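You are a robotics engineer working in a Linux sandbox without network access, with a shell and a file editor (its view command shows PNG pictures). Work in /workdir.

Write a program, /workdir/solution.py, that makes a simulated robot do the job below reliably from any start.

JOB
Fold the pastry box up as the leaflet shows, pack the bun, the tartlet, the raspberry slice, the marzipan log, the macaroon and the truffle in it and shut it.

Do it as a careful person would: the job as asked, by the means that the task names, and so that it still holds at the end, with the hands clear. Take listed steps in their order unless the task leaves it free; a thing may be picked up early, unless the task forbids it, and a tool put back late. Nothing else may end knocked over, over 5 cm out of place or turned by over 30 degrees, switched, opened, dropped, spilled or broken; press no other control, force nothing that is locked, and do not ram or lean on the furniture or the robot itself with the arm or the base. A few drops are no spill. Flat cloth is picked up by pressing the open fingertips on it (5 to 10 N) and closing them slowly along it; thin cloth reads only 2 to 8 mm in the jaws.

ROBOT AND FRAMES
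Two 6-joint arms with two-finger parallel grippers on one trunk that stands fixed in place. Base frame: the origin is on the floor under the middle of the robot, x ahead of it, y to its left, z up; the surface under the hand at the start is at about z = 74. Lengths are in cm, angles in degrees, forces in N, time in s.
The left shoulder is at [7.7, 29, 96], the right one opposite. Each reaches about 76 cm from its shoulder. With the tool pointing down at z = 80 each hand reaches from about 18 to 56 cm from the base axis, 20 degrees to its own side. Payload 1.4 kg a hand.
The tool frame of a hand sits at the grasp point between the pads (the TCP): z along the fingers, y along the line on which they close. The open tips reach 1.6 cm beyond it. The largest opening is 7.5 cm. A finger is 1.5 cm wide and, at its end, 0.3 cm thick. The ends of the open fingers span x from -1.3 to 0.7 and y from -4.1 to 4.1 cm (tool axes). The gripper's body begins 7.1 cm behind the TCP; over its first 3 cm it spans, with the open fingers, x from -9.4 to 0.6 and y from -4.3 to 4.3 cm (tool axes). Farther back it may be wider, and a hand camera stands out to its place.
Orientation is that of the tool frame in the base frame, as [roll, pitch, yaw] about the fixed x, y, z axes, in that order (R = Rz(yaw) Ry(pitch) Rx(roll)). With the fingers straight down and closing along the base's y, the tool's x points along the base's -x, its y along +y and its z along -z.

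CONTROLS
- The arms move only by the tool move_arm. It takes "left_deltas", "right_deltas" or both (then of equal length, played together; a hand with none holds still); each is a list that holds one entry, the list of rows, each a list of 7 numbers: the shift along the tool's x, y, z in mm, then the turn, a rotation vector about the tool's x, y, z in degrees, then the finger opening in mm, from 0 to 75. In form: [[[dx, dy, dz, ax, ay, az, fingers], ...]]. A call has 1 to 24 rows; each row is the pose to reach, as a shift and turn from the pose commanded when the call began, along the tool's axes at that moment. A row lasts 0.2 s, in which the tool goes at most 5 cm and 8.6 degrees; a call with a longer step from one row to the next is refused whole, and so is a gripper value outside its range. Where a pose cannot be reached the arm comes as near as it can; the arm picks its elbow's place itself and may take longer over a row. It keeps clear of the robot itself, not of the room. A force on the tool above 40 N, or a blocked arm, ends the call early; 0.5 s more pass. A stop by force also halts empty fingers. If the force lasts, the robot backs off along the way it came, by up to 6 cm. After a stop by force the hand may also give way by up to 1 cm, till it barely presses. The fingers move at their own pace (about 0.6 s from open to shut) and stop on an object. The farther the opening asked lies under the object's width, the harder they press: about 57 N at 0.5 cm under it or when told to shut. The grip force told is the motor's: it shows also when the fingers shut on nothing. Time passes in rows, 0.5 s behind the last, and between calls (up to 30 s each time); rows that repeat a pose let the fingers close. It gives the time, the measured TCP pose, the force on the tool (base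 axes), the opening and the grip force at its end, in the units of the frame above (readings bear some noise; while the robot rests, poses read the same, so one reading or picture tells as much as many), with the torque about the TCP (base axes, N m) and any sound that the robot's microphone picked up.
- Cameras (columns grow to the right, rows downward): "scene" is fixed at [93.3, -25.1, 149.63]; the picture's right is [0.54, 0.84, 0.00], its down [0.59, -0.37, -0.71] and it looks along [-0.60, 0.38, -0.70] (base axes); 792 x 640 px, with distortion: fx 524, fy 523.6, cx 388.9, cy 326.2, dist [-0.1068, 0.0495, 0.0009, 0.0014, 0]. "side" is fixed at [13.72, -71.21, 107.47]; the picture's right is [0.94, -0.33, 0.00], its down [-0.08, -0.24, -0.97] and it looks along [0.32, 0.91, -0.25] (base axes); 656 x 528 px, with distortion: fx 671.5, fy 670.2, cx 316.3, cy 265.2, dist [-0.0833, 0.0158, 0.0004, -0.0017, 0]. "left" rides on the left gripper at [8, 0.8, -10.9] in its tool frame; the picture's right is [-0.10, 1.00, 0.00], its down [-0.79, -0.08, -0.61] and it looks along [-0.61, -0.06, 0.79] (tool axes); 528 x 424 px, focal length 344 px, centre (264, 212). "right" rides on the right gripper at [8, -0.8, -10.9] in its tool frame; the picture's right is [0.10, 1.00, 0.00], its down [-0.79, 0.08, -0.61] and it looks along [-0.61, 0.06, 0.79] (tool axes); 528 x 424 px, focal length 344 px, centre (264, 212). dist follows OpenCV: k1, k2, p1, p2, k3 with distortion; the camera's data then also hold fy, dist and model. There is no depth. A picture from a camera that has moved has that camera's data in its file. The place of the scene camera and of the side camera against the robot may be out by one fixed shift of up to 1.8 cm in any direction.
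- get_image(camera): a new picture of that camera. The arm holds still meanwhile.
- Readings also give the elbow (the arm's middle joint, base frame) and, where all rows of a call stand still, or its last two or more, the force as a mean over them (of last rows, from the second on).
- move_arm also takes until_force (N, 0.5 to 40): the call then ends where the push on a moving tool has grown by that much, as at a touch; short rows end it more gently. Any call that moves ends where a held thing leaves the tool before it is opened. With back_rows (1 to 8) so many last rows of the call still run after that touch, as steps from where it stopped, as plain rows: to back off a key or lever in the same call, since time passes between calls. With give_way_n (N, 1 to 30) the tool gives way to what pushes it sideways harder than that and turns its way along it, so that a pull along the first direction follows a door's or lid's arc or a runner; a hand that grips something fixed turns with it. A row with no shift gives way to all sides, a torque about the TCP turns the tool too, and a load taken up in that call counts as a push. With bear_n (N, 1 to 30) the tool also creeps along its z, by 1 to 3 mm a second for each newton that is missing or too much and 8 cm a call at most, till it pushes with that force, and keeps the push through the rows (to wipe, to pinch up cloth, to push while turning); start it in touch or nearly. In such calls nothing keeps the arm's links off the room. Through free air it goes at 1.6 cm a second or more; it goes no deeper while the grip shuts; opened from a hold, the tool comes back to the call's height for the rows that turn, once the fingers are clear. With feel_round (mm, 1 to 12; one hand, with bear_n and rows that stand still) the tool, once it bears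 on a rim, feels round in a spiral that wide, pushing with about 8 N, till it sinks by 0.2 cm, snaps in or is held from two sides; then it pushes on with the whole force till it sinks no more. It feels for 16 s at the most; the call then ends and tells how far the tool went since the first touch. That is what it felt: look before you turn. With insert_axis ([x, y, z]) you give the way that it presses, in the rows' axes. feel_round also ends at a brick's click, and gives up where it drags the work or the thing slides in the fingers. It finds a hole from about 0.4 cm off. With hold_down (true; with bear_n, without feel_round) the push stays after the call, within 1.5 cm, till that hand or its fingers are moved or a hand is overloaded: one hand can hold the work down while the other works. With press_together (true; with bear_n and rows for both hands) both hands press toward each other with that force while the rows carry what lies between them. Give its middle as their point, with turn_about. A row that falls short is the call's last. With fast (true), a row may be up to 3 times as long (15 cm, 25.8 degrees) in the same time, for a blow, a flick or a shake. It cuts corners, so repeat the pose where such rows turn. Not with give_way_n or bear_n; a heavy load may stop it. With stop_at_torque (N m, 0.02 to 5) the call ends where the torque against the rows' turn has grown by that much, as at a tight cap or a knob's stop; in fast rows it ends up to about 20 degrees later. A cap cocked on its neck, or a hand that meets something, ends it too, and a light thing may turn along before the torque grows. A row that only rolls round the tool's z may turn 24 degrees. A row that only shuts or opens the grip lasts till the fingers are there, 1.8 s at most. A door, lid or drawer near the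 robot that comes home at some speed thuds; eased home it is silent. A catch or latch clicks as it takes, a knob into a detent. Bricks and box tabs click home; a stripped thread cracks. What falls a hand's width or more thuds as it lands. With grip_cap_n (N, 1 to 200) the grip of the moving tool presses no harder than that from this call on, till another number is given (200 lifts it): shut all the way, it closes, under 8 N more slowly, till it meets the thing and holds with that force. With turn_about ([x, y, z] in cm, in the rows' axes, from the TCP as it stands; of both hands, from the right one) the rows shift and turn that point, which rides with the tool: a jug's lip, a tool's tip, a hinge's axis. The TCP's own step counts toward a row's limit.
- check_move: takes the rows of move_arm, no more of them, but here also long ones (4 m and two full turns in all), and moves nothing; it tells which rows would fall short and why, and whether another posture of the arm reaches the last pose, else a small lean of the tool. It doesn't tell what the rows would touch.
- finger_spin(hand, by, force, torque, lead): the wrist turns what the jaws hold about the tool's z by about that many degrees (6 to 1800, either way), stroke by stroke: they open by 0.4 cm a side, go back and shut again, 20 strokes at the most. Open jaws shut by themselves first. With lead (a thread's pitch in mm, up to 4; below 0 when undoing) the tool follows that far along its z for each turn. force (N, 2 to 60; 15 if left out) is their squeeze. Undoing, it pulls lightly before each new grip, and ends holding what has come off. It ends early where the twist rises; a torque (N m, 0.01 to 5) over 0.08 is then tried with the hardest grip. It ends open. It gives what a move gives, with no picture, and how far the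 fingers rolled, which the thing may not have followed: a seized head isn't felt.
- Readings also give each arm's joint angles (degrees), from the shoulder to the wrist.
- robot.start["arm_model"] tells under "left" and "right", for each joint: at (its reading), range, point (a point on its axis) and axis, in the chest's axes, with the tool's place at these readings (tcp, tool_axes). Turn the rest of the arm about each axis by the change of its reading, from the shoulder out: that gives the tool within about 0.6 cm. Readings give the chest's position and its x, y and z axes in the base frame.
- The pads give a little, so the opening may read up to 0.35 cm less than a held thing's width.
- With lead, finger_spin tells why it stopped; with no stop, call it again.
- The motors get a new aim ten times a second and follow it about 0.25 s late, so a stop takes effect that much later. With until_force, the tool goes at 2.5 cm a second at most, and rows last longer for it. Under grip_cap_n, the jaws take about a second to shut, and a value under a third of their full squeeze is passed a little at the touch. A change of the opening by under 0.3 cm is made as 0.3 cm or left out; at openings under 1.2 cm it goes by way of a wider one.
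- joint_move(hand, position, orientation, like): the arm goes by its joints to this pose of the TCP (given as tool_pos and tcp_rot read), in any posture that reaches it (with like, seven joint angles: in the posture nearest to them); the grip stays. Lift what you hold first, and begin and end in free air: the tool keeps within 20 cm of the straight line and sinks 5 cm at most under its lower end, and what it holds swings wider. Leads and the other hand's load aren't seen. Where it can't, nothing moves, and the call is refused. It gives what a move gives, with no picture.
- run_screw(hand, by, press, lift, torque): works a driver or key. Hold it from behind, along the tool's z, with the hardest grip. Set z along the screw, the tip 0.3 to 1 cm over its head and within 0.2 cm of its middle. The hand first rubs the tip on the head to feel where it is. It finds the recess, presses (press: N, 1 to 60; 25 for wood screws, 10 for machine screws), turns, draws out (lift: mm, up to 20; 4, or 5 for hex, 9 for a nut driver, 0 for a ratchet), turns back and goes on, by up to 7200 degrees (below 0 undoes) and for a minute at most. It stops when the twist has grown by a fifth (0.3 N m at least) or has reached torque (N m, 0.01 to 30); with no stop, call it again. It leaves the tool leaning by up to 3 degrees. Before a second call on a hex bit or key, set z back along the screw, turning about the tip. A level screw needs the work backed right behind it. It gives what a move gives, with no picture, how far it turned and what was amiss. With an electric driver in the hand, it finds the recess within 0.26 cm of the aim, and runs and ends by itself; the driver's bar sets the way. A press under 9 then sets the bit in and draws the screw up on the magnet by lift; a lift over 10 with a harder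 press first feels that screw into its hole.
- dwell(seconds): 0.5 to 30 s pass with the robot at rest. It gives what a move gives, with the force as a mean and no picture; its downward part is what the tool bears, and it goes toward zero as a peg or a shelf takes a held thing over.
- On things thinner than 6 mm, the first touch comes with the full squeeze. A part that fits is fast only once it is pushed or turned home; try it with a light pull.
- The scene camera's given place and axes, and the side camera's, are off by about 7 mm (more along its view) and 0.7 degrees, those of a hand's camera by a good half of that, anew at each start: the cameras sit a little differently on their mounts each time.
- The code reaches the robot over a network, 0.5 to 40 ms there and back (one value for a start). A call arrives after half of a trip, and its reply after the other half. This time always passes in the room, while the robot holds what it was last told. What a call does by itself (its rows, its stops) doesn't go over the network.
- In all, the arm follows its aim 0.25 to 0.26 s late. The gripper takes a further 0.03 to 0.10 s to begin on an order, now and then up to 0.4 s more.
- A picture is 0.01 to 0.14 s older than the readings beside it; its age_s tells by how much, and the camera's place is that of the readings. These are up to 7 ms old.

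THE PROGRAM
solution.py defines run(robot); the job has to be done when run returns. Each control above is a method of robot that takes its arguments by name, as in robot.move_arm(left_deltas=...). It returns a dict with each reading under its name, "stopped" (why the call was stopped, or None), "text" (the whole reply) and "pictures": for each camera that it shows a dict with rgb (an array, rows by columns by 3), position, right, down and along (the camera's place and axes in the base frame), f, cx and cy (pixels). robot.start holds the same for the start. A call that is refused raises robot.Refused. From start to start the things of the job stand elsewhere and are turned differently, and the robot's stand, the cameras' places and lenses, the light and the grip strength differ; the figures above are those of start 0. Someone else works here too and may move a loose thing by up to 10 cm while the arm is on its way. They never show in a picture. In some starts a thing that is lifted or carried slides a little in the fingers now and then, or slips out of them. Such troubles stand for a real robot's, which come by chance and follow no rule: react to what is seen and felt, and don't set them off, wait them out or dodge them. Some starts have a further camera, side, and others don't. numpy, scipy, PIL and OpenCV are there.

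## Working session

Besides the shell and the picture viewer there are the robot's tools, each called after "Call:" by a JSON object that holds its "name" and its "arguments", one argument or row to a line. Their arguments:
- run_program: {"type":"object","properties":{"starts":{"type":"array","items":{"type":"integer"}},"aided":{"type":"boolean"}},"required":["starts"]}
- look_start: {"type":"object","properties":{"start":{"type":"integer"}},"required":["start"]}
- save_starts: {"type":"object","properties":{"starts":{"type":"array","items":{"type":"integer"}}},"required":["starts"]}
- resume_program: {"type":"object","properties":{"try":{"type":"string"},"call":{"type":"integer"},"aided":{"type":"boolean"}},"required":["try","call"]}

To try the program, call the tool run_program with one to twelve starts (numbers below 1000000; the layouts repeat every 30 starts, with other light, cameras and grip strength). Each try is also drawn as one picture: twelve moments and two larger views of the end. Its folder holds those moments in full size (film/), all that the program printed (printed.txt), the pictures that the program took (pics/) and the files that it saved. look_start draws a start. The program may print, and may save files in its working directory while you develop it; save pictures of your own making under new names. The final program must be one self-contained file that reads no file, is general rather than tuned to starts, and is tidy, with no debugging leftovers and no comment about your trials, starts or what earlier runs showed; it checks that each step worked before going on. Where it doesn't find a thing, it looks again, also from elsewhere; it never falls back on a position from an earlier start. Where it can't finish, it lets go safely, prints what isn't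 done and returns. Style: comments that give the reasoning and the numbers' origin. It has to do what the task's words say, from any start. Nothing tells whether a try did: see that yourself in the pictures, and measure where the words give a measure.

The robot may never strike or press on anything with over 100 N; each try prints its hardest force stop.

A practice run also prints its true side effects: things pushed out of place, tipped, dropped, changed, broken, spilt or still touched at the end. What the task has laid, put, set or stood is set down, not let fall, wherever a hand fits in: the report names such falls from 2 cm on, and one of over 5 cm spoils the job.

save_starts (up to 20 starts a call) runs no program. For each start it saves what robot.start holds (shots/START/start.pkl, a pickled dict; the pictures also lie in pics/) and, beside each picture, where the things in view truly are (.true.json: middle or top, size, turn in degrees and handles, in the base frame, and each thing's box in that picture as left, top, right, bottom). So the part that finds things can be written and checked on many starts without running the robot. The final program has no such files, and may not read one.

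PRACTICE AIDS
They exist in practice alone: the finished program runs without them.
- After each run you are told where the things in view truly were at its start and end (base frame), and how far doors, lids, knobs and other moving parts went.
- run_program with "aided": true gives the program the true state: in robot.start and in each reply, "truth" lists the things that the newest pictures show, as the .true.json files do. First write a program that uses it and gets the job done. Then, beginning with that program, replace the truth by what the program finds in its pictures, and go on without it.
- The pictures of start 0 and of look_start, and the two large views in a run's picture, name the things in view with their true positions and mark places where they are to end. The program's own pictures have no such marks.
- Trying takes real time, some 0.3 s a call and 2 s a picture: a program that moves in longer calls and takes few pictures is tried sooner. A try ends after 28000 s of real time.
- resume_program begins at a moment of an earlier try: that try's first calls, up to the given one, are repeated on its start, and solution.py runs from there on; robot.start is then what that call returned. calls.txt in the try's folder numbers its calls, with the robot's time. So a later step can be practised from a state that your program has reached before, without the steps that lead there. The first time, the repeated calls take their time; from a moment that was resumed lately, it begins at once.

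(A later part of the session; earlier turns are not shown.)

Call:
{"name": "run_program", "arguments": {
  "starts": [48,58,54,59,43,34,56,41],
  "aided": true
}}

```text
start 48: the program ran to its end; ended at 1223 s after 508 calls; force stops 0; side effects: none; picture: runs/073_start48/film.png
truly, at the start (base frame, cm): pastry box middle [37.1, 5.6, 74.1], turned -80.0 degrees; bun middle [23.8, -33.2, 75.8], turned 103.0 degrees; pastry box inside top [37.2, 5.6, 74.3], turned -80.0 degrees; tartlet middle [21.6, -23.9, 75.6], turned 103.0 degrees; raspberry slice middle [32.1, -31.3, 75.7], turned 103.0 degrees; marzipan log middle [29.9, -21.9, 75.9], turned 103.0 degrees; macaroon middle [40.4, -29.3, 75.9], turned 103.0 degrees; truffle middle [38.2, -20.0, 75.9], turned 103.0 degrees; pastry box front wall middle [26.6, 3.8, 74.1], turned to -0.0 degrees (shut 90.0, open 0.0); pastry box wall top middle [23.9, 3.3, 74.1], turned to -0.0 degrees (shut 90.0, open 0.0); pastry box inner wall middle [21.3, 2.9, 74.1], turned to -0.0 degrees (shut 90.0, open 0.0); pastry box right front ear middle [28.4, -7.6, 74.1], turned to -0.0 degrees (shut 90.0, open 0.0); pastry box right side middle [39.0, -5.8, 74.1], turned to 0.0 degrees (shut 90.0, open 0.0); pastry box left front ear middle [24.5, 15.2, 74.1], turned to -0.0 degrees (shut 90.0, open 0.0); pastry box left side middle [35.1, 17.0, 74.1], turned to 0.0 degrees (shut 90.0, open 0.0); pastry box back wall middle [47.5, 7.4, 74.1], turned to -0.0 degrees (shut 90.0, open 0.0)
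truly, at the end (base frame, cm): pastry box middle [39.7, 20.4, 74.2], turned -1.0 degrees; bun middle [23.8, -33.2, 75.8], turned 103.0 degrees; pastry box inside top [39.7, 20.5, 74.3], turned -1.0 degrees; tartlet middle [21.6, -23.9, 75.6], turned 103.0 degrees; raspberry slice middle [32.1, -31.3, 75.7], turned 103.0 degrees; marzipan log middle [29.9, -21.9, 75.9], turned 103.0 degrees; macaroon middle [40.4, -29.3, 75.9], turned 103.0 degrees; truffle middle [38.2, -20.0, 75.9], turned 103.0 degrees; pastry box left lid wing middle [29.6, 41.4, 74.9], turned to 22.3 degrees (shut 90.0, open 0.0); pastry box left back ear middle [33.4, 28.3, 76.6], turned to 89.5 degrees (shut 90.0, open 0.0); pastry box lid middle [40.0, 41.0, 74.1], turned to 0.0 degrees (shut 90.0, open 0.0); pastry box left side middle [30.5, 20.5, 76.6], turned to 88.7 degrees (shut 90.0, open 0.0); pastry box back wall middle [39.9, 30.9, 74.2], turned to -0.0 degrees (shut 90.0, open 0.0); pastry box lid flap middle [40.2, 50.6, 74.2], turned to 0.2 degrees (shut 90.0, open 0.0); pastry box right back ear middle [46.4, 28.1, 76.6], turned to 88.9 degrees (shut 90.0, open 0.0); pastry board middle [31.0, -26.6, 74.4], turned 103.0 degrees
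truly, parts that move: pastry box front wall turns from 90 (shut) to 0 (open) degrees: -0 at the start, -2.3 to 94.2 on the way, 89.5 at the end; pastry box wall top turns from 90 (shut) to 0 (open) degrees: -0 at the start, -0.3 to 102.4 on the way, 80.5 at the end; pastry box inner wall turns from 90 (shut) to 0 (open) degrees: -0 at the start, -0 to 108.7 on the way, 98.5 at the end; pastry box right front ear turns from 90 (shut) to 0 (open) degrees: -0 at the start, -6.8 to 129.5 on the way, 89.6 at the end; pastry box right side turns from 90 (shut) to 0 (open) degrees: 0 at the start, 0 to 139.4 on the way, 88.7 at the end; pastry box left front ear turns from 90 (shut) to 0 (open) degrees: -0 at the start, -2.1 to 128.5 on the way, 89.6 at the end; pastry box left side turns from 90 (shut) to 0 (open) degrees: 0 at the start, 0 to 136 on the way, 88.7 at the end; pastry box back wall turns from 90 (shut) to 0 (open) degrees: -0 at the start, -1.5 to 0.7 on the way, -0 at the end

start 58: the program ran to its end; ended at 2371 s after 991 calls; force stops 2, the hardest at 40 N; side effects: none; picture: runs/073_start58/film.png
truly, at the start (base frame, cm): pastry box middle [44.1, 26.8, 74.1], turned 16.0 degrees; bun middle [64.3, -2.4, 75.8], turned -89.0 degrees; pastry box inside top [44.0, 26.9, 74.3], turned 16.0 degrees; tartlet middle [64.5, -12.0, 75.6], turned -89.0 degrees; raspberry slice middle [55.8, -2.5, 75.7], turned -89.0 degrees; marzipan log middle [56.0, -12.1, 75.9], turned -89.0 degrees; macaroon middle [47.3, -2.7, 75.9], turned -89.0 degrees; truffle middle [47.5, -12.3, 75.9], turned -89.0 degrees; pastry box left side middle [33.0, 23.6, 74.1], turned to 0.0 degrees (shut 90.0, open 0.0); pastry box left front ear middle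 [36.0, 13.2, 74.1], turned to -0.0 degrees (shut 90.0, open 0.0); pastry box front wall middle [47.0, 16.6, 74.1], turned to -0.0 degrees (shut 90.0, open 0.0); pastry box left back ear middle [30.1, 33.7, 74.1], turned to 0.0 degrees (shut 90.0, open 0.0); pastry box wall top middle [47.8, 14.0, 74.1], turned to -0.0 degrees (shut 90.0, open 0.0); pastry box inner wall middle [48.5, 11.4, 74.1], turned to -0.0 degrees (shut 90.0, open 0.0); pastry box back wall middle [41.2, 36.9, 74.1], turned to -0.0 degrees (shut 90.0, open 0.0); pastry box right side middle [55.2, 29.9, 74.1], turned to 0.0 degrees (shut 90.0, open 0.0)
truly, at the end (base frame, cm): pastry box middle [37.1, 14.8, 74.1], turned -1.0 degrees; bun middle [33.0, 18.3, 75.3], turned -20.0 degrees; pastry box inside top [37.1, 15.0, 74.3], turned -1.0 degrees; tartlet middle [32.9, 12.1, 75.1], turned -21.0 degrees; raspberry slice middle [38.0, 11.6, 75.2], turned -92.0 degrees; marzipan log middle [37.9, 18.3, 75.4], turned -102.0 degrees; macaroon middle [42.2, 16.4, 75.4], turned -33.0 degrees; truffle middle [42.4, 11.5, 75.4], turned -22.0 degrees; pastry box back wall middle [37.2, 23.1, 76.6], turned to 87.4 degrees (shut 90.0, open 0.0); pastry box right back ear middle [43.7, 22.5, 76.6], turned to 89.4 degrees (shut 90.0, open 0.0); pastry box left back ear middle [30.8, 22.7, 76.5], turned to 89.4 degrees (shut 90.0, open 0.0); pastry box lid middle [37.1, 15.5, 78.9], turned to 92.9 degrees (shut 90.0, open 0.0); pastry box right lid wing middle [45.7, 15.1, 77.1], turned to 91.3 degrees (shut 90.0, open 0.0); pastry box right side middle [46.3, 14.6, 76.6], turned to 89.5 degrees (shut 90.0, open 0.0); pastry box left lid wing middle [28.4, 15.3, 77.1], turned to 90.8 degrees (shut 90.0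, open 0.0); pastry box left side middle [27.9, 14.9, 76.6], turned to 90.2 degrees (shut 90.0, open 0.0)
truly, parts that move: pastry box left side turns from 90 (shut) to 0 (open) degrees: 0 at the start, 0 to 137 on the way, 90.2 at the end; pastry box left front ear turns from 90 (shut) to 0 (open) degrees: -0 at the start, -3.5 to 128.9 on the way, 89.6 at the end; pastry box front wall turns from 90 (shut) to 0 (open) degrees: -0 at the start, -1.5 to 94.9 on the way, 89.5 at the end; pastry box left back ear turns from 90 (shut) to 0 (open) degrees: 0 at the start, -3.6 to 152 on the way, 89.4 at the end; pastry box wall top turns from 90 (shut) to 0 (open) degrees: -0 at the start, -0.2 to 102.8 on the way, 80.6 at the end; pastry box inner wall turns from 90 (shut) to 0 (open) degrees: -0 at the start, -0.1 to 111.5 on the way, 98.4 at the end; pastry box back wall turns from 90 (shut) to 0 (open) degrees: -0 at the start, -0.6 to 90.5 on the way, 87.4 at the end; pastry box right side turns from 90 (shut) to 0 (open) degrees: 0 at the start, 0 to 138.1 on the way, 89.5 at the end

start 54: the program ran to its end; ended at 1178 s after 467 calls; force stops 1, the hardest at 40 N; side effects: gift front is still touched; gift roll is still touched; gift inner is still touched; picture: runs/073_start54/film.png
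truly, at the start (base frame, cm): pastry box middle [41.5, 37.7, 74.1], turned 38.0 degrees; bun middle [46.5, -11.1, 75.8], turned 127.0 degrees; pastry box inside top [41.4, 37.8, 74.3], turned 38.0 degrees; tartlet middle [40.7, -3.4, 75.6], turned 127.0 degrees; raspberry slice middle [53.3, -5.9, 75.7], turned 127.0 degrees; marzipan log middle [47.5, 1.7, 75.9], turned 127.0 degrees; macaroon middle [60.1, -0.8, 75.9], turned 127.0 degrees; truffle middle [54.3, 6.8, 75.9], turned 127.0 degrees; pastry box left front ear middle [39.0, 22.1, 74.1], turned to -0.0 degrees (shut 90.0, open 0.0); pastry box left side middle [32.4, 30.5, 74.1], turned to 0.0 degrees (shut 90.0, open 0.0); pastry box front wall middle [48.0, 29.4, 74.1], turned to -0.0 degrees (shut 90.0, open 0.0); pastry box left back ear middle [25.9, 38.8, 74.1], turned to 0.0 degrees (shut 90.0, open 0.0); pastry box wall top middle [49.7, 27.2, 74.1], turned to -0.0 degrees (shut 90.0, open 0.0); pastry box inner wall middle [51.4, 25.1, 74.1], turned to -0.0 degrees (shut 90.0, open 0.0); pastry box back wall middle [35.0, 46.0, 74.1], turned to -0.0 degrees (shut 90.0, open 0.0); pastry box left lid wing middle [20.3, 47.6, 74.1], turned to 0.0 degrees (shut 90.0, open 0.0)
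truly, at the end (base frame, cm): pastry box middle [28.0, -39.5, 90.3], turned -41.0 degrees; bun middle [46.5, -11.1, 75.8], turned 127.0 degrees; pastry box inside top [28.1, -39.4, 90.4], turned -41.0 degrees; tartlet middle [40.7, -3.4, 75.6], turned 127.0 degrees; raspberry slice middle [53.3, -5.9, 75.7], turned 127.0 degrees; marzipan log middle [47.5, 1.7, 75.9], turned 127.0 degrees; macaroon middle [59.9, -1.0, 75.9], turned 125.0 degrees; truffle middle [54.3, 6.8, 75.9], turned 127.0 degrees; pastry box inner wall middle [26.1, -47.6, 98.3], turned to 86.8 degrees (shut 90.0, open 0.0); pastry box front wall middle [24.3, -47.6, 95.5], turned to 34.1 degrees (shut 90.0, open 0.0); pastry box wall top middle [24.4, -49.2, 97.7], turned to 25.2 degrees (shut 90.0, open 0.0); pastry box left front ear middle [21.4, -42.2, 99.1], turned to 75.9 degrees (shut 90.0, open 0.0); pastry box right front ear middle [30.5, -50.1, 93.1], turned to 76.8 degrees (shut 90.0, open 0.0); pastry box left lid wing middle [30.1, -16.4, 86.8], turned to 0.2 degrees (shut 90.0, open 0.0); pastry box left side middle [22.9, -33.7, 96.5], turned to 80.6 degrees (shut 90.0, open 0.0); pastry box right side middle [35.8, -44.9, 88.0], turned to 81.2 degrees (shut 90.0, open 0.0)
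truly, parts that move: pastry box left front ear turns from 90 (shut) to 0 (open) degrees: -0 at the start, -2.5 to 128.1 on the way, 75.9 at the end; pastry box left side turns from 90 (shut) to 0 (open) degrees: 0 at the start, 0 to 136.3 on the way, 80.6 at the end; pastry box front wall turns from 90 (shut) to 0 (open) degrees: -0 at the start, -1.9 to 95 on the way, 34.1 at the end; pastry box left back ear turns from 90 (shut) to 0 (open) degrees: 0 at the start, -2.6 to 152.8 on the way, 89.6 at the end; pastry box wall top turns from 90 (shut) to 0 (open) degrees: -0 at the start, -0.2 to 102.5 on the way, 25.2 at the end; pastry box inner wall turns from 90 (shut) to 0 (open) degrees: -0 at the start, -0.1 to 86.9 on the way, 86.8 at the end; pastry box back wall turns from 90 (shut) to 0 (open) degrees: -0 at the start, -0.7 to 11 on the way, 2.8 at the end; pastry box left lid wing turns from 90 (shut) to 0 (open) degrees: 0 at the start, 0 to 0.3 on the way, 0.2 at the end

start 59: the program ran to its end; ended at 2164 s after 889 calls; force stops 0; side effects: none; picture: runs/073_start59/film.png
truly, at the start (base frame, cm): pastry box middle [41.9, 23.5, 74.1], turned -96.0 degrees; bun middle [27.6, -2.3, 75.8], turned -7.0 degrees; pastry box inside top [42.1, 23.5, 74.3], turned -96.0 degrees; tartlet middle [37.1, -3.5, 75.6], turned -7.0 degrees; raspberry slice middle [26.5, -10.7, 75.7], turned -7.0 degrees; marzipan log middle [36.1, -11.9, 75.9], turned -7.0 degrees; macaroon middle [25.5, -19.1, 75.9], turned -7.0 degrees; truffle middle [35.0, -20.3, 75.9], turned -7.0 degrees; pastry board middle [31.3, -11.3, 74.4], turned -7.0 degrees; pastry box front wall middle [31.4, 24.6, 74.1], turned to -0.0 degrees (shut 90.0,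 open 0.0); pastry box right front ear middle [30.0, 13.2, 74.1], turned to -0.0 degrees (shut 90.0, open 0.0); pastry box wall top middle [28.7, 24.9, 74.1], turned to -0.0 degrees (shut 90.0, open 0.0); pastry box right side middle [40.7, 12.0, 74.1], turned to 0.0 degrees (shut 90.0, open 0.0); pastry box inner wall middle [26.0, 25.2, 74.1], turned to 0.0 degrees (shut 90.0, open 0.0); pastry box left front ear middle [32.5, 36.2, 74.1], turned to -0.0 degrees (shut 90.0, open 0.0); pastry box back wall middle [52.4, 22.4, 74.1], turned to -0.0 degrees (shut 90.0, open 0.0)
truly, at the end (base frame, cm): pastry box middle [35.2, 15.2, 74.1], turned 1.0 degrees; bun middle [31.2, 18.1, 75.3], turned 23.0 degrees; pastry box inside top [35.2, 15.4, 74.3], turned 1.0 degrees; tartlet middle [31.2, 12.1, 75.1], turned 25.0 degrees; raspberry slice middle [36.4, 12.0, 75.2], turned -91.0 degrees; marzipan log middle [36.1, 18.6, 75.4], turned 80.0 degrees; macaroon middle [40.7, 18.1, 75.4], turned 27.0 degrees; truffle middle [40.6, 12.3, 75.4], turned 62.0 degrees; pastry box back wall middle [35.1, 23.5, 76.6], turned to 87.4 degrees (shut 90.0, open 0.0); pastry box right back ear middle [41.6, 23.2, 76.6], turned to 89.4 degrees (shut 90.0, open 0.0); pastry box left back ear middle [28.6, 23.0, 76.6], turned to 89.4 degrees (shut 90.0, open 0.0); pastry box lid middle [35.2, 15.9, 78.9], turned to 93.2 degrees (shut 90.0, open 0.0); pastry box right lid wing middle [43.9, 15.8, 77.0], turned to 90.4 degrees (shut 90.0, open 0.0); pastry box right side middle [44.4, 15.4, 76.6], turned to 89.5 degrees (shut 90.0, open 0.0); pastry box left lid wing middle [26.6, 15.5, 77.0], turned to 91.4 degrees (shut 90.0, open 0.0); pastry box left side middle [26.1, 15.1, 76.6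], turned to 89.5 degrees (shut 90.0, open 0.0)
truly, parts that move: pastry box front wall turns from 90 (shut) to 0 (open) degrees: -0 at the start, -2.1 to 94.2 on the way, 89.5 at the end; pastry box right front ear turns from 90 (shut) to 0 (open) degrees: -0 at the start, -5.4 to 129.2 on the way, 89.6 at the end; pastry box wall top turns from 90 (shut) to 0 (open) degrees: -0 at the start, -0.2 to 102.8 on the way, 81 at the end; pastry box right side turns from 90 (shut) to 0 (open) degrees: 0 at the start, 0 to 138.3 on the way, 89.5 at the end; pastry box inner wall turns from 90 (shut) to 0 (open) degrees: 0 at the start, 0 to 110.2 on the way, 98 at the end; pastry box left front ear turns from 90 (shut) to 0 (open) degrees: -0 at the start, -4 to 129 on the way, 89.6 at the end; pastry box back wall turns from 90 (shut) to 0 (open) degrees: -0 at the start, -0.5 to 90.5 on the way, 87.4 at the end; pastry box left side turns from 90 (shut) to 0 (open) degrees: 0 at the start, 0 to 137.3 on the way, 89.5 at the end

start 43: the program ran to its end; ended at 2167 s after 875 calls; force stops 0; side effects: none; picture: runs/073_start43/film.png
truly, at the start (base frame, cm): pastry box middle [45.7, 24.9, 74.1], turned -1.0 degrees; bun middle [53.2, -25.6, 75.8], turned 120.0 degrees; pastry box inside top [45.7, 25.0, 74.3], turned -1.0 degrees; tartlet middle [48.4, -17.3, 75.6], turned 120.0 degrees; raspberry slice middle [60.6, -21.3, 75.7], turned 120.0 degrees; marzipan log middle [55.7, -13.0, 75.9], turned 120.0 degrees; macaroon middle [67.9, -17.0, 75.9], turned 120.0 degrees; truffle middle [63.1, -8.7, 75.9], turned 120.0 degrees; pastry box left front ear middle [33.9, 14.4, 74.1], turned to -0.0 degrees (shut 90.0, open 0.0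); pastry box left side middle [34.1, 25.2, 74.1], turned to 0.0 degrees (shut 90.0, open 0.0); pastry box wall top middle [45.3, 11.5, 74.1], turned to -0.0 degrees (shut 90.0, open 0.0); pastry box front wall middle [45.4, 14.3, 74.1], turned to -0.0 degrees (shut 90.0, open 0.0); pastry box inner wall middle [45.3, 8.9, 74.1], turned to -0.0 degrees (shut 90.0, open 0.0); pastry box left back ear middle [34.4, 35.7, 74.1], turned to 0.0 degrees (shut 90.0, open 0.0); pastry box right front ear middle [57.0, 13.8, 74.1], turned to -0.0 degrees (shut 90.0, open 0.0); pastry box back wall middle [46.0, 35.4, 74.1], turned to -0.0 degrees (shut 90.0, open 0.0)
truly, at the end (base frame, cm): pastry box middle [34.5, 17.8, 74.1], turned 0.0 degrees; bun middle [53.2, -25.6, 75.8], turned 120.0 degrees; pastry box inside top [34.5, 18.0, 74.3], turned 0.0 degrees; tartlet middle [48.4, -17.3, 75.6], turned 120.0 degrees; raspberry slice middle [60.6, -21.3, 75.7], turned 120.0 degrees; marzipan log middle [55.7, -13.0, 75.9], turned 120.0 degrees; macaroon middle [67.9, -17.0, 75.9], turned 120.0 degrees; truffle middle [63.1, -8.7, 75.9], turned 120.0 degrees; pastry box left side middle [25.3, 17.8, 76.6], turned to 89.4 degrees (shut 90.0, open 0.0); pastry box wall top middle [34.5, 10.0, 79.0], turned to 80.6 degrees (shut 90.0, open 0.0); pastry box left front ear middle [28.3, 10.0, 76.6], turned to 89.6 degrees (shut 90.0, open 0.0); pastry box inner wall middle [34.5, 10.4, 76.7], turned to 98.4 degrees (shut 90.0, open 0.0); pastry box left back ear middle [28.0, 25.7, 76.6], turned to 89.3 degrees (shut 90.0, open 0.0); pastry box front wall middle [34.5, 9.6, 76.6], turned to 89.5 degrees (shut 90.0, open 0.0); pastry box right front ear middle [40.7, 10.0,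 76.5], turned to 89.6 degrees (shut 90.0, open 0.0); pastry box right side middle [43.6, 17.8, 76.6], turned to 90.9 degrees (shut 90.0, open 0.0)
truly, parts that move: pastry box left front ear turns from 90 (shut) to 0 (open) degrees: -0 at the start, -3.2 to 128.5 on the way, 89.6 at the end; pastry box left side turns from 90 (shut) to 0 (open) degrees: 0 at the start, 0 to 136.8 on the way, 89.4 at the end; pastry box wall top turns from 90 (shut) to 0 (open) degrees: -0 at the start, -0.3 to 96.8 on the way, 80.6 at the end; pastry box front wall turns from 90 (shut) to 0 (open) degrees: -0 at the start, -1.4 to 94.1 on the way, 89.5 at the end; pastry box inner wall turns from 90 (shut) to 0 (open) degrees: -0 at the start, -0.5 to 110.3 on the way, 98.4 at the end; pastry box left back ear turns from 90 (shut) to 0 (open) degrees: 0 at the start, -3.4 to 152.2 on the way, 89.3 at the end; pastry box right front ear turns from 90 (shut) to 0 (open) degrees: -0 at the start, -6.7 to 129.7 on the way, 89.6 at the end; pastry box back wall turns from 90 (shut) to 0 (open) degrees: -0 at the start, -0.3 to 0.8 on the way, 0 at the end

start 34: the program ran to its end; ended at 1155 s after 460 calls; force stops 0; side effects: none; picture: runs/073_start34/film.png
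truly, at the start (base frame, cm): pastry box middle [43.9, 24.2, 74.1], turned -102.0 degrees; bun middle [55.9, 1.2, 75.8], turned -86.0 degrees; pastry box inside top [44.0, 24.2, 74.3], turned -102.0 degrees; tartlet middle [56.5, -8.4, 75.6], turned -86.0 degrees; raspberry slice middle [47.4, 0.7, 75.7], turned -86.0 degrees; marzipan log middle [48.1, -8.9, 75.9], turned -86.0 degrees; macaroon middle [39.0, 0.1, 75.9], turned -86.0 degrees; truffle middle [39.6, -9.5, 75.9], turned -86.0 degrees; pastry box right front ear middle [31.0, 15.1, 74.1], turned to -0.0 degrees (shut 90.0, open 0.0); pastry box right side middle [41.5, 12.9, 74.1], turned to 0.0 degrees (shut 90.0, open 0.0); pastry box inner wall middle [28.2, 27.5, 74.1], turned to -0.0 degrees (shut 90.0, open 0.0); pastry box wall top middle [30.9, 27.0, 74.1], turned to -0.0 degrees (shut 90.0, open 0.0); pastry box front wall middle [33.5, 26.4, 74.1], turned to -0.0 degrees (shut 90.0, open 0.0); pastry board middle [47.8, -4.1, 74.4], turned -86.0 degrees; pastry box right back ear middle [51.8, 10.7, 74.1], turned to 0.0 degrees (shut 90.0, open 0.0); pastry box left front ear middle [35.8, 37.7, 74.1], turned to -0.0 degrees (shut 90.0, open 0.0)
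truly, at the end (base frame, cm): pastry box middle [37.5, 26.3, 74.2], turned -7.0 degrees; bun middle [55.9, 1.2, 75.8], turned -86.0 degrees; pastry box inside top [37.6, 26.5, 74.3], turned -7.0 degrees; tartlet middle [56.5, -8.4, 75.6], turned -86.0 degrees; raspberry slice middle [47.5, 0.6, 75.7], turned -86.0 degrees; marzipan log middle [48.1, -8.9, 75.9], turned -86.0 degrees; macaroon middle [39.0, 0.1, 75.9], turned -86.0 degrees; truffle middle [39.6, -9.5, 75.9], turned -86.0 degrees; pastry box right back ear middle [45.3, 33.2, 76.9], turned to 90.2 degrees (shut 90.0, open 0.0); pastry box left back ear middle [31.7, 34.9, 76.9], turned to 89.5 degrees (shut 90.0, open 0.0); pastry box right side middle [47.0, 25.1, 76.5], turned to 81.8 degrees (shut 90.0, open 0.0); pastry box left side middle [28.1, 27.5, 76.5], turned to 81.2 degrees (shut 90.0, open 0.0); pastry box back wall middle [38.8, 36.8, 74.2], turned to -0.0 degrees (shut 90.0, open 0.0); pastry box right front ear middle [43.1, 17.0, 76.9], turned to 75.6 degrees (shut 90.0, open 0.0); pastry box left front ear middle [29.8, 18.7, 77.0], turned to 75.6 degrees (shut 90.0, open 0.0); pastry box front wall middle [36.2, 15.8, 74.2], turned to -0.0 degrees (shut 90.0, open 0.0)
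truly, parts that move: pastry box right front ear turns from 90 (shut) to 0 (open) degrees: -0 at the start, -5.7 to 129 on the way, 75.6 at the end; pastry box right side turns from 90 (shut) to 0 (open) degrees: 0 at the start, 0 to 138.5 on the way, 81.8 at the end; pastry box inner wall turns from 90 (shut) to 0 (open) degrees: -0 at the start, -0.3 to 15.7 on the way, 2.1 at the end; pastry box wall top turns from 90 (shut) to 0 (open) degrees: -0 at the start, -0.2 to 21.8 on the way, 6.5 at the end; pastry box front wall turns from 90 (shut) to 0 (open) degrees: -0 at the start, -2.6 to 0.5 on the way, -0 at the end; pastry box right back ear turns from 90 (shut) to 0 (open) degrees: 0 at the start, -5.9 to 152.8 on the way, 90.2 at the end; pastry box left front ear turns from 90 (shut) to 0 (open) degrees: -0 at the start, -5.6 to 129.2 on the way, 75.6 at the end; pastry box back wall turns from 90 (shut) to 0 (open) degrees: -0 at the start, -0.1 to 0.7 on the way, -0 at the end

start 56: the program ran to its end; ended at 2250 s after 906 calls; force stops 1, the hardest at 40 N; side effects: none; picture: runs/073_start56/film.png
truly, at the start (base frame, cm): pastry box middle [46.3, 25.8, 74.1], turned 11.0 degrees; bun middle [34.9, -7.4, 75.8], turned 61.0 degrees; pastry box inside top [46.3, 25.9, 74.3], turned 11.0 degrees; tartlet middle [39.6, 1.0, 75.6], turned 61.0 degrees; raspberry slice middle [42.4, -11.5, 75.7], turned 61.0 degrees; marzipan log middle [47.0, -3.1, 75.9], turned 61.0 degrees; macaroon middle [49.8, -15.6, 75.9], turned 61.0 degrees; truffle middle [54.5, -7.2, 75.9], turned 61.0 degrees; pastry box left side middle [34.9, 23.6, 74.1], turned to 0.0 degrees (shut 90.0, open 0.0); pastry box left front ear middle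 [37.0, 13.0, 74.1], turned to -0.0 degrees (shut 90.0, open 0.0); pastry box left back ear middle [32.9, 33.9, 74.1], turned to 0.0 degrees (shut 90.0, open 0.0); pastry box front wall middle [48.3, 15.4, 74.1], turned to -0.0 degrees (shut 90.0, open 0.0); pastry box wall top middle [48.9, 12.7, 74.1], turned to -0.0 degrees (shut 90.0, open 0.0); pastry box back wall middle [44.3, 36.2, 74.1], turned to -0.0 degrees (shut 90.0, open 0.0); pastry box inner wall middle [49.4, 10.1, 74.1], turned to -0.0 degrees (shut 90.0, open 0.0); pastry box left lid wing middle [31.9, 44.3, 74.1], turned to 0.0 degrees (shut 90.0, open 0.0)
truly, at the end (base frame, cm): pastry box middle [37.0, 16.0, 74.1], turned 3.0 degrees; bun middle [35.0, -7.8, 75.8], turned 62.0 degrees; pastry box inside top [36.9, 16.2, 74.3], turned 3.0 degrees; tartlet middle [39.6, 0.6, 75.6], turned 62.0 degrees; raspberry slice middle [42.5, -11.8, 75.7], turned 62.0 degrees; marzipan log middle [47.0, -3.4, 75.9], turned 62.0 degrees; macaroon middle [49.9, -15.9, 75.9], turned 62.0 degrees; truffle middle [54.5, -7.4, 75.9], turned 62.0 degrees; pastry box left side middle [27.8, 15.5, 76.6], turned to 89.1 degrees (shut 90.0, open 0.0); pastry box left lid wing middle [27.3, 30.7, 84.8], turned to 89.4 degrees (shut 90.0, open 0.0); pastry box lid flap middle [35.8, 36.1, 90.8], turned to 78.3 degrees (shut 90.0, open 0.0); pastry box left back ear middle [30.0, 23.4, 76.6], turned to 90.0 degrees (shut 90.0, open 0.0); pastry box left front ear middle [31.2, 7.8, 76.6], turned to 89.6 degrees (shut 90.0, open 0.0); pastry box wall top middle [37.4, 8.2, 79.0], turned to 81.3 degrees (shut 90.0, open 0.0); pastry box inner wall middle [37.4, 8.6, 76.7], turned to 97.7 degrees (shut 90.0, open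 0.0); pastry box lid middle [36.0, 32.5, 83.4], turned to 7.7 degrees (shut 90.0, open 0.0)
truly, parts that move: pastry box left side turns from 90 (shut) to 0 (open) degrees: 0 at the start, 0 to 134.2 on the way, 89.1 at the end; pastry box left front ear turns from 90 (shut) to 0 (open) degrees: -0 at the start, -0.2 to 131.7 on the way, 89.6 at the end; pastry box left back ear turns from 90 (shut) to 0 (open) degrees: 0 at the start, -0.1 to 151.8 on the way, 90 at the end; pastry box front wall turns from 90 (shut) to 0 (open) degrees: -0 at the start, -3 to 96.7 on the way, 89.5 at the end; pastry box wall top turns from 90 (shut) to 0 (open) degrees: -0 at the start, -0.2 to 100.7 on the way, 81.3 at the end; pastry box back wall turns from 90 (shut) to 0 (open) degrees: -0 at the start, -1 to 43.2 on the way, 43.2 at the end; pastry box inner wall turns from 90 (shut) to 0 (open) degrees: -0 at the start, -5.6 to 109.6 on the way, 97.7 at the end; pastry box left lid wing turns from 90 (shut) to 0 (open) degrees: 0 at the start, 0 to 151.3 on the way, 89.4 at the end

start 41: the program ran to its end; ended at 1916 s after 776 calls; force stops 0; side effects: none; picture: runs/073_start41/film.png
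truly, at the start (base frame, cm): pastry box middle [29.8, 14.9, 74.1], turned -24.0 degrees; bun middle [31.7, -38.0, 75.8], turned 140.0 degrees; pastry box inside top [29.9, 15.1, 74.3], turned -24.0 degrees; tartlet middle [24.4, -31.8, 75.6], turned 140.0 degrees; raspberry slice middle [37.2, -31.5, 75.7], turned 140.0 degrees; marzipan log middle [29.9, -25.3, 75.9], turned 140.0 degrees; macaroon middle [42.8, -25.0, 75.9], turned 140.0 degrees; truffle middle [35.4, -18.8, 75.9], turned 140.0 degrees; pastry box wall top middle [24.3, 2.8, 74.1], turned to -0.0 degrees (shut 90.0, open 0.0); pastry box front wall middle [25.5, 5.3, 74.1], turned to -0.0 degrees (shut 90.0, open 0.0); pastry box inner wall middle [23.2, 0.3, 74.1], turned to -0.0 degrees (shut 90.0, open 0.0); pastry box right front ear middle [35.9, 0.4, 74.1], turned to -0.0 degrees (shut 90.0, open 0.0); pastry box right side middle [40.4, 10.2, 74.1], turned to 0.0 degrees (shut 90.0, open 0.0); pastry box left front ear middle [14.9, 9.9, 74.1], turned to -0.0 degrees (shut 90.0, open 0.0); pastry board middle [33.6, -28.4, 74.4], turned 140.0 degrees; pastry box left side middle [19.3, 19.7, 74.1], turned to 0.0 degrees (shut 90.0, open 0.0)
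truly, at the end (base frame, cm): pastry box middle [36.0, 16.3, 74.1], turned 0.0 degrees; bun middle [32.0, 19.2, 75.3], turned -80.0 degrees; pastry box inside top [36.0, 16.5, 74.3], turned 0.0 degrees; tartlet middle [24.4, -31.8, 75.6], turned 140.0 degrees; raspberry slice middle [37.2, -31.5, 75.7], turned 140.0 degrees; marzipan log middle [29.9, -25.3, 75.9], turned 140.0 degrees; macaroon middle [42.8, -25.0, 75.9], turned 140.0 degrees; truffle middle [35.4, -18.8, 75.9], turned 140.0 degrees; pastry box lid flap middle [35.9, 36.6, 90.6], turned to 79.1 degrees (shut 90.0, open 0.0); pastry box left side middle [26.9, 16.3, 76.6], turned to 89.7 degrees (shut 90.0, open 0.0); pastry box left lid wing middle [27.3, 31.7, 84.7], turned to 91.9 degrees (shut 90.0, open 0.0); pastry box left back ear middle [29.5, 24.1, 76.6], turned to 90.0 degrees (shut 90.0, open 0.0); pastry box wall top middle [36.1, 8.5, 79.0], turned to 80.9 degrees (shut 90.0, open 0.0); pastry box inner wall middle [36.1, 8.8, 76.7], turned to 98.1 degrees (shut 90.0, open 0.0); pastry box front wall middle [36.1, 8.1, 76.6], turned to 89.5 degrees (shut 90.0, open 0.0); pastry box lid middle [35.9, 32.9, 83.3], turned to 6.6 degrees (shut 90.0, open 0.0)
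truly, parts that move: pastry box wall top turns from 90 (shut) to 0 (open) degrees: -0 at the start, -0.3 to 103.5 on the way, 80.9 at the end; pastry box front wall turns from 90 (shut) to 0 (open) degrees: -0 at the start, -3.5 to 94 on the way, 89.5 at the end; pastry box inner wall turns from 90 (shut) to 0 (open) degrees: -0 at the start, -0 to 108.5 on the way, 98.1 at the end; pastry box right front ear turns from 90 (shut) to 0 (open) degrees: -0 at the start, -9.8 to 129.5 on the way, 89.6 at the end; pastry box right side turns from 90 (shut) to 0 (open) degrees: 0 at the start, 0 to 139.2 on the way, 90.9 at the end; pastry box left front ear turns from 90 (shut) to 0 (open) degrees: -0 at the start, -5.7 to 128.9 on the way, 89.6 at the end; pastry box left side turns from 90 (shut) to 0 (open) degrees: 0 at the start, 0 to 138.5 on the way, 89.7 at the end; pastry box back wall turns from 90 (shut) to 0 (open) degrees: -0 at the start, -0.5 to 43.5 on the way, 43.1 at the end
```

```bash
cd /workdir; python dev/sum.py 073
```

```text
#### 073_start34 
 [bearings 24] 24:pinch →lS=18; 44:overfold →lS=57; 59:pinch →rS=13; 79:pinch →rS=23; 99:overfold →rS=56; 114:overfold →rS=82; 127:overfold →lS=82; 
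 [sides 141] 141:slide(37,25,-1) →; 155:slide(37,25,-1) →; 
 [rcal 188] →rFE=88/76,rBE=91,lFE=74,lBE=91; 
 [ears 237] 237:pinch →T=9,rFE=88/76; 258:slide(37,26,-7) →rFE=88/76; 276:scoop →T=8,rFE=88/76; 297:scoop →T=8,rFE=88/76; 318:scoop →T=8,rFE=88/76; 339:scoop →T=7,rFE=88/76; 360:scoop →T=7,rFE=88/76; 381:scoop →T=8,rFE=88/76; 402:scoop →T=8,rFE=88/76; 423:scoop →T=8,rFE=88/76; 444:scoop →T=7,rFE=88/76; 
!! GiveUp the inner wall isn't creased END 460 None
#### 073_start41 
 [bearings 25] 25:pinch →rS=17; 46:pinch →rS=24; 67:overfold →rS=58; 82:slide(38,26,45) →; 97:pinch →lS=21; 117:overfold →lS=57; 132:overfold →lS=82; 146:slide(38,22,1) →; 159:overfold →rS=83; 
 [sides 173] 
 [rcal 192] →rFE=86/76,rBE=90,lFE=74,lBE=91; 
 [ears 241] 241:pinch →T=7,rFE=86/76; 268:scoop →T=49,rFE=86/76; 284:overfold →T=65/60,rFE=86/76; 
 [hook 299] 304:lift →F=20,T=57,I=11/4,rFE=86/76; 324:raise →F=34,T=52/60,I=19/4,rS=83/77,rFE=86/76; 345:raise →F=40,T=50/56,I=17/4,rS=83/76,rFE=86/76,lS=82/75; 366:lock click →F=91,T=73/81,I=98; 
 [front 400] 400:slide(39,23,-3) →; 414:pinch →lW=21; 435:overfold →lW=65/57; 450:flatten →lW=84; 465:flatten →lW=93; 480:slide(37,22,1) →; 494:pinch →rW=11; 514:pinch →rW=19; 535:overfold →rW=55; 550:overfold →rW=83; 565:flatten →rW=92; 
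 [wings 580] 580:pinch →LF=24; 601:overfold →LF=57; 616:overfold →LF=81; 
 [flap 631] 631:slide(34,17,1) →; 651:lift →B=18,L=1; 672:raise →B=43,L=7; 
 [back 690] 711 bun ; pick  o4.5; 727 bun in ; 776 tar ?; 
!! GiveUp the tartlet can't be found END 776 None
#### 073_start43 
 [bearings 25] 25:pinch →lS=20; 45:overfold →lS=58; 60:slide(41,23,10) →; 73:pinch →rS=6; 93:pinch →rS=7; 114:pinch →rS=12; 135:pinch →rS=15; 159:pinch →rS=23; 179:overfold →rS=58; 194:overfold →rS=82; 208:slide(41,23,11) →; 220:overfold →lS=80; 
 [sides 234] 234:slide(38,23,-2) →; 
 [rcal 268] →rFE=76,rBE=91,lFE=73,lBE=92; 
 [ears 315] 315:pinch →T=8; 342:scoop →; →T=7; 372:scoop →; →T=6; 401:scoop →T=6; 422:scoop →T=18,I=0/6; 443:scoop →T=51/45,I=0/9; 459:overfold →T=63/56,I=0/9; 
 [hook 473] 473:slide(37,22,-1) →T=63/56,I=0/9; 491:lift →F=25,T=54,I=1/7; 510:raise →F=44,T=54,I=1/7,rS=82/76; 530:lock click →F=90,T=74/80,I=100; 
 [front 558] 558:slide(39,22,-3) →; 570:pinch →lW=18; 591:overfold →lW=58; 605:overfold →lW=78; 618:flatten →lW=90; 632:slide(37,21,-0) →; 645:pinch →rW=11; 665:pinch →rW=18; 686:overfold →rW=52/57; 701:overfold →rW=83; 716:flatten →rW=87; 
 [wings 731] 731:pinch →LF=91/22; 
 [flap 752] 752:slide(34,17,-1) →LF=91/22; 772:lift !the fingers missed the lid's flap! →B=2,L=-4,LF=91/22; 790:lift !the fingers missed the lid's flap! →B=1,L=-4,LF=91/22; 809:lift !the fingers missed the lid's flap! →B=1,L=-3,LF=91/22; 827:lift !the fingers missed the lid's flap! →B=1,L=-4,LF=91/22; 845:lift !the fingers missed the lid's flap! →B=2,L=-4,LF=91/22; 863:lift !the fingers missed the lid's flap! →B=1,L=-3,LF=91/22; 
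!! GiveUp the back wall isn't folded END 875 None
#### 073_start48 
 [bearings 25] 25:pinch →lS=17; 45:pinch →lS=31; 65:overfold →lS=74; 80:slide(30,7,-71) →; 94:pinch →rS=16; 115:pinch →rS=28; 136:overfold →rS=82; 151:slide(40,19,17) →; 165:overfold →lS=81; 
 [sides 180] 180:slide(38,20,-4) →; 
 [rcal 213] →rFE=86/76,rBE=90,lFE=73,lBE=92; 
 [ears 260] 260:pinch →T=8,rFE=86/76; 287:scoop →T=49,I=0/6,rFE=86/76; 303:overfold →T=64/59,rFE=86/76; 
 [hook 318] 323:lift →F=20,T=67/60,I=1/6,rFE=86/76; 343:raise →F=33,T=55/60,I=18/5,rFE=86/76; 358:slide(39,20,-2) →I=18/5,rFE=86/76; 377:raise →F=40,T=66/55,I=1,rS=82/76,rFE=86/76; 397:raise →F=45/50,T=62/51,I=1,rFE=86/76; 418:lock click →F=91,T=74/80,I=99; 
 [front 445] 445:pinch →lW=20; 466:overfold !the left hand fell short of a pose! →lW=0/22 ERR-0.9,0.5,1.1; 472:slide(37,20,-7) !row 12 steps farther than a row can; not! →lW=0/22 ERR-0.9,0.5,1.1; 474:slide(43,18,8) !row 12 steps farther than a row can; not! →lW=0/22 ERR-0.9,0.5,1.0; 476:slide(37,20,-7) !row 12 steps farther than a row can; not! →lW=0/22 ERR-0.8,0.5,1.1; 478:slide(37,20,-7) !row 12 steps farther than a row can; not! →lW=0/22 ERR-0.8,0.5,1.1; 480:slide(34,18,-13) !row 12 steps farther than a row can; not! →lW=0/22 ERR-0.7,0.4,1.1; 482:slide(34,18,-13) !row 12 steps farther than a row can; not! →lW=0/22 ERR-0.7,0.4,1.2; 484:slide(34,18,-13) !row 12 steps farther than a row can; not! →lW=0/22 ERR-0.7,0.4,1.0; 
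!! GiveUp the left lid wing isn't folded END 486 None
#### 073_start54 
 [bearings 24] 24:pinch →lS=19; 44:overfold →lS=55; 57:slide(39,30,21) →; 68:pinch →rS=9; 88:pinch →rS=18; 109:overfold →rS=58; 124:overfold →rS=83; 139:overfold →lS=80; 
 [sides 152] 152:slide(37,26,-3) →; 
 [rcal 185] →rFE=88/76,rBE=90,lFE=74,lBE=92; 
 [ears 231] 231:pinch →T=9,rFE=88/76; 256:scoop →T=50/45,rFE=88/76; 272:overfold →T=64,rFE=88/76; 
 [hook 286] 286:slide(37,24,-0) →rFE=88/76; 303:lift →F=26,T=58,I=-2/4,rFE=88/77; 323:raise →F=42,T=57,I=38/4,rS=83/77,rFE=88/77; 344:lock →I=38/4,rS=83/77,rFE=88/77; →F=22,T=62,I=0,rS=83/77,rFE=88/76; 383:slide(36,22,-1) →rFE=88/76; 400:raise →F=43,T=61/56,I=0,rFE=88/77,lS=80/74; 421:lock !40N! 
!! GiveUp the box can't be made out END 467 None
#### 073_start56 
 [bearings 25] 25:pinch →lS=18; 45:overfold !40N! →lS=18; 59:overfold →lS=56; 74:slide(41,28,24) →; 87:pinch →rS=16; 107:pinch →rS=28; 128:overfold →rS=82; 143:overfold →lS=80; 
 [sides 156] 156:slide(38,28,0) →; 
 [rcal 190] →rFE=76,rBE=90,lFE=77,lBE=91; 
 [ears 237] 237:pinch →T=10; 258:slide(38,27,-7) →; 276:scoop →T=47/41,I=0/7; 292:overfold →T=64/58,I=0/7; 
 [hook 307] 307:slide(38,20,-9) →I=0/7; 320:slide(38,20,-8) →I=0/7; 339:lift →F=20,T=59,I=10; 353:slide(37,21,-2) →; 366:slide(38,20,-8) →; 380:slide(38,20,-8) →; 397:raise →F=41,T=64/54,I=2; 418:lock →F=43/50,T=63,I=29/7; 448:lock →F=43/50,I=29/7; →F=26/37,T=43,I=-3 s0.68; 479:slide(37,21,-3) →F=26/37; 492:slide(38,20,-9) →F=26/37; 506:slide(38,20,-8) →F=26/37; 525:raise →F=45/50,T=54/47,I=-1; 540:slide(38,20,-9) →T=54/47,lS=80/73; 554:slide(38,20,-9) →T=54/47; 567:slide(38,20,-6) →T=54/47; 586:lock click →F=91,T=74/81,I=98; 
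 [front 613] 613:pinch →lW=18/25; 634:overfold →lW=66/58; 649:flatten →lW=90; 664:pinch !BLOCKED! →rW=15; 684:pinch →rW=22; 705:overfold →rW=55; 720:overfold →rW=82; 735:flatten →rW=92; 
 [wings 749] 749:pinch →LF=20; 769:overfold →LF=57; 783:overfold →LF=80; 
 [flap 798] 798:slide(37,15,3) →; 818:lift →B=19,L=-2; (plan0.28) 839:raise →B=46,L=5; 
 [back 857] 906 bun ?; 
!! GiveUp the bun can't be found END 906 None
#### 073_start58 
 [bearings 24] 24:pinch !40N! →lS=-0; 38:pinch →lS=20; 59:overfold →lS=58; 73:slide(39,23,19) →; 86:pinch →rS=15; 106:pinch →rS=21; 127:overfold →rS=58; 142:overfold →rS=82; 157:slide(39,23,23) →; 169:overfold →lS=81; 
 [sides 182] 182:slide(38,23,1) →; 
 [rcal 216] →rFE=76,rBE=91,lFE=75,lBE=92; 
 [ears 262] 262:pinch →T=8; 289:scoop →T=47/42; 305:overfold →T=65/60; 
 [hook 319] 319:slide(37,22,1) →; 336:lift →F=21,T=63/57,I=1; 356:raise →F=39,T=63/56,I=2; 375:raise →F=46,T=60/52,I=1,lS=81/75; 396:lock click →F=89,T=75/80,I=100; 
 [front 431] 431:slide(39,22,-4) →; 445:pinch →lW=25; 465:overfold →lW=62/57; 480:flatten →lW=85; 495:flatten →lW=91; 510:slide(37,22,1) →; 523:pinch →rW=13; 543:pinch !40N! →rW=23; 565:overfold →rW=56; 580:overfold →rW=82; 594:flatten →rW=91; 
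 [wings 609] 609:pinch →LF=29/22; 630:overfold →LF=60; 645:overfold →LF=82; 
 [flap 660] 660:slide(35,16,-2) →; 681:lift →B=21,L=-2; 701:raise →B=45,L=5; 
 [back 718] 764 bun ; !the bun has been moved! 770 bun ; !the bun has been moved! 776 bun ; !the bun has been moved! 782 bun ; pick e-0.8,-0.4 o4.5; 800 bun ?; 802 tar ; pick  o4.8; 823 tar ?; 857 ras ; pick  o2.9; 873 ras in  a-44; 875 mar ; pick  o2.5; 891 mar in ; 928 mac ; pick  o3.6; 944 mac ?; 946 tru ; pick  o3.1; 963 tru in ; 
 [pack 963] 963:shut →B=92/87,L=86/93 ERR0.2,0.5,0.9; 
 [shut 991] END 991 None
#### 073_start59 
 [bearings 25] 25:pinch →lS=18; 44:overfold →lS=56; 59:slide(31,21,-75) →; 72:pinch →rS=11; 92:pinch →rS=20; 113:overfold →rS=56; 128:slide(31,25,14) →; 143:overfold →rS=83; 157:slide(40,23,17) →; 171:overfold →lS=81; 
 [sides 185] 185:slide(37,26,-0) →; 
 [rcal 217] →rFE=88/76,rBE=91,lFE=75,lBE=91; 
 [ears 264] 264:pinch →T=8,rFE=88/76; 289:scoop →T=18,rFE=88/76; 310:scoop →T=51,rFE=88/76; 326:overfold →T=64,rFE=88/76; 
 [hook 340] 340:slide(36,22,-0) →rFE=88/76; 357:lift →F=23,T=65/60,I=0/5,rFE=88/76; 377:raise →F=45,T=60/54,I=1,rS=83/77,rFE=88/76; 398:lock click →F=90,T=75/81,I=99; 
 [front 426] 426:slide(38,22,-6) →; 439:pinch →lW=21; 459:overfold →lW=56; 473:overfold →lW=77; 487:flatten →lW=92; 501:slide(37,22,-1) →; 515:pinch →rW=11; 535:pinch →rW=23; 556:overfold →rW=54; 571:overfold →rW=84; 585:flatten →rW=91; 
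 [wings 600] 600:pinch →LF=21; 621:overfold →LF=59; 636:overfold →LF=81; 
 [flap 651] 651:slide(33,16,-0) →; 671:lift →B=17,L=1; 692:raise →B=43,L=6; 
 [back 709] 718 bun ; pick  o4.3; 732 bun in ; 734 tar ; !the fingers missed the tartlet! 746 tar ; pick  o4.8; 764 tar in ; 766 ras ; pick  a26 o2.8; BOX MOVED; →; 791 ras e-0.7,-0.2; pick  o2.8; 805 ras in ; 808 mar ; pick e-0.8,-0.2 o2.5; 823 mar in ; 825 mac e-0.8,-0.4; pick e-0.7,-0.3 o3.5; 842 mac in ; 844 tru e-1.0,-0.2; pick e-1.1,-0.3 o3.1; 861 tru in ; 
 [pack 861] 861:shut →B=94/87,L=84/93 ERR0.3,0.5,0.2; 
 [shut 889] END 889 None
```

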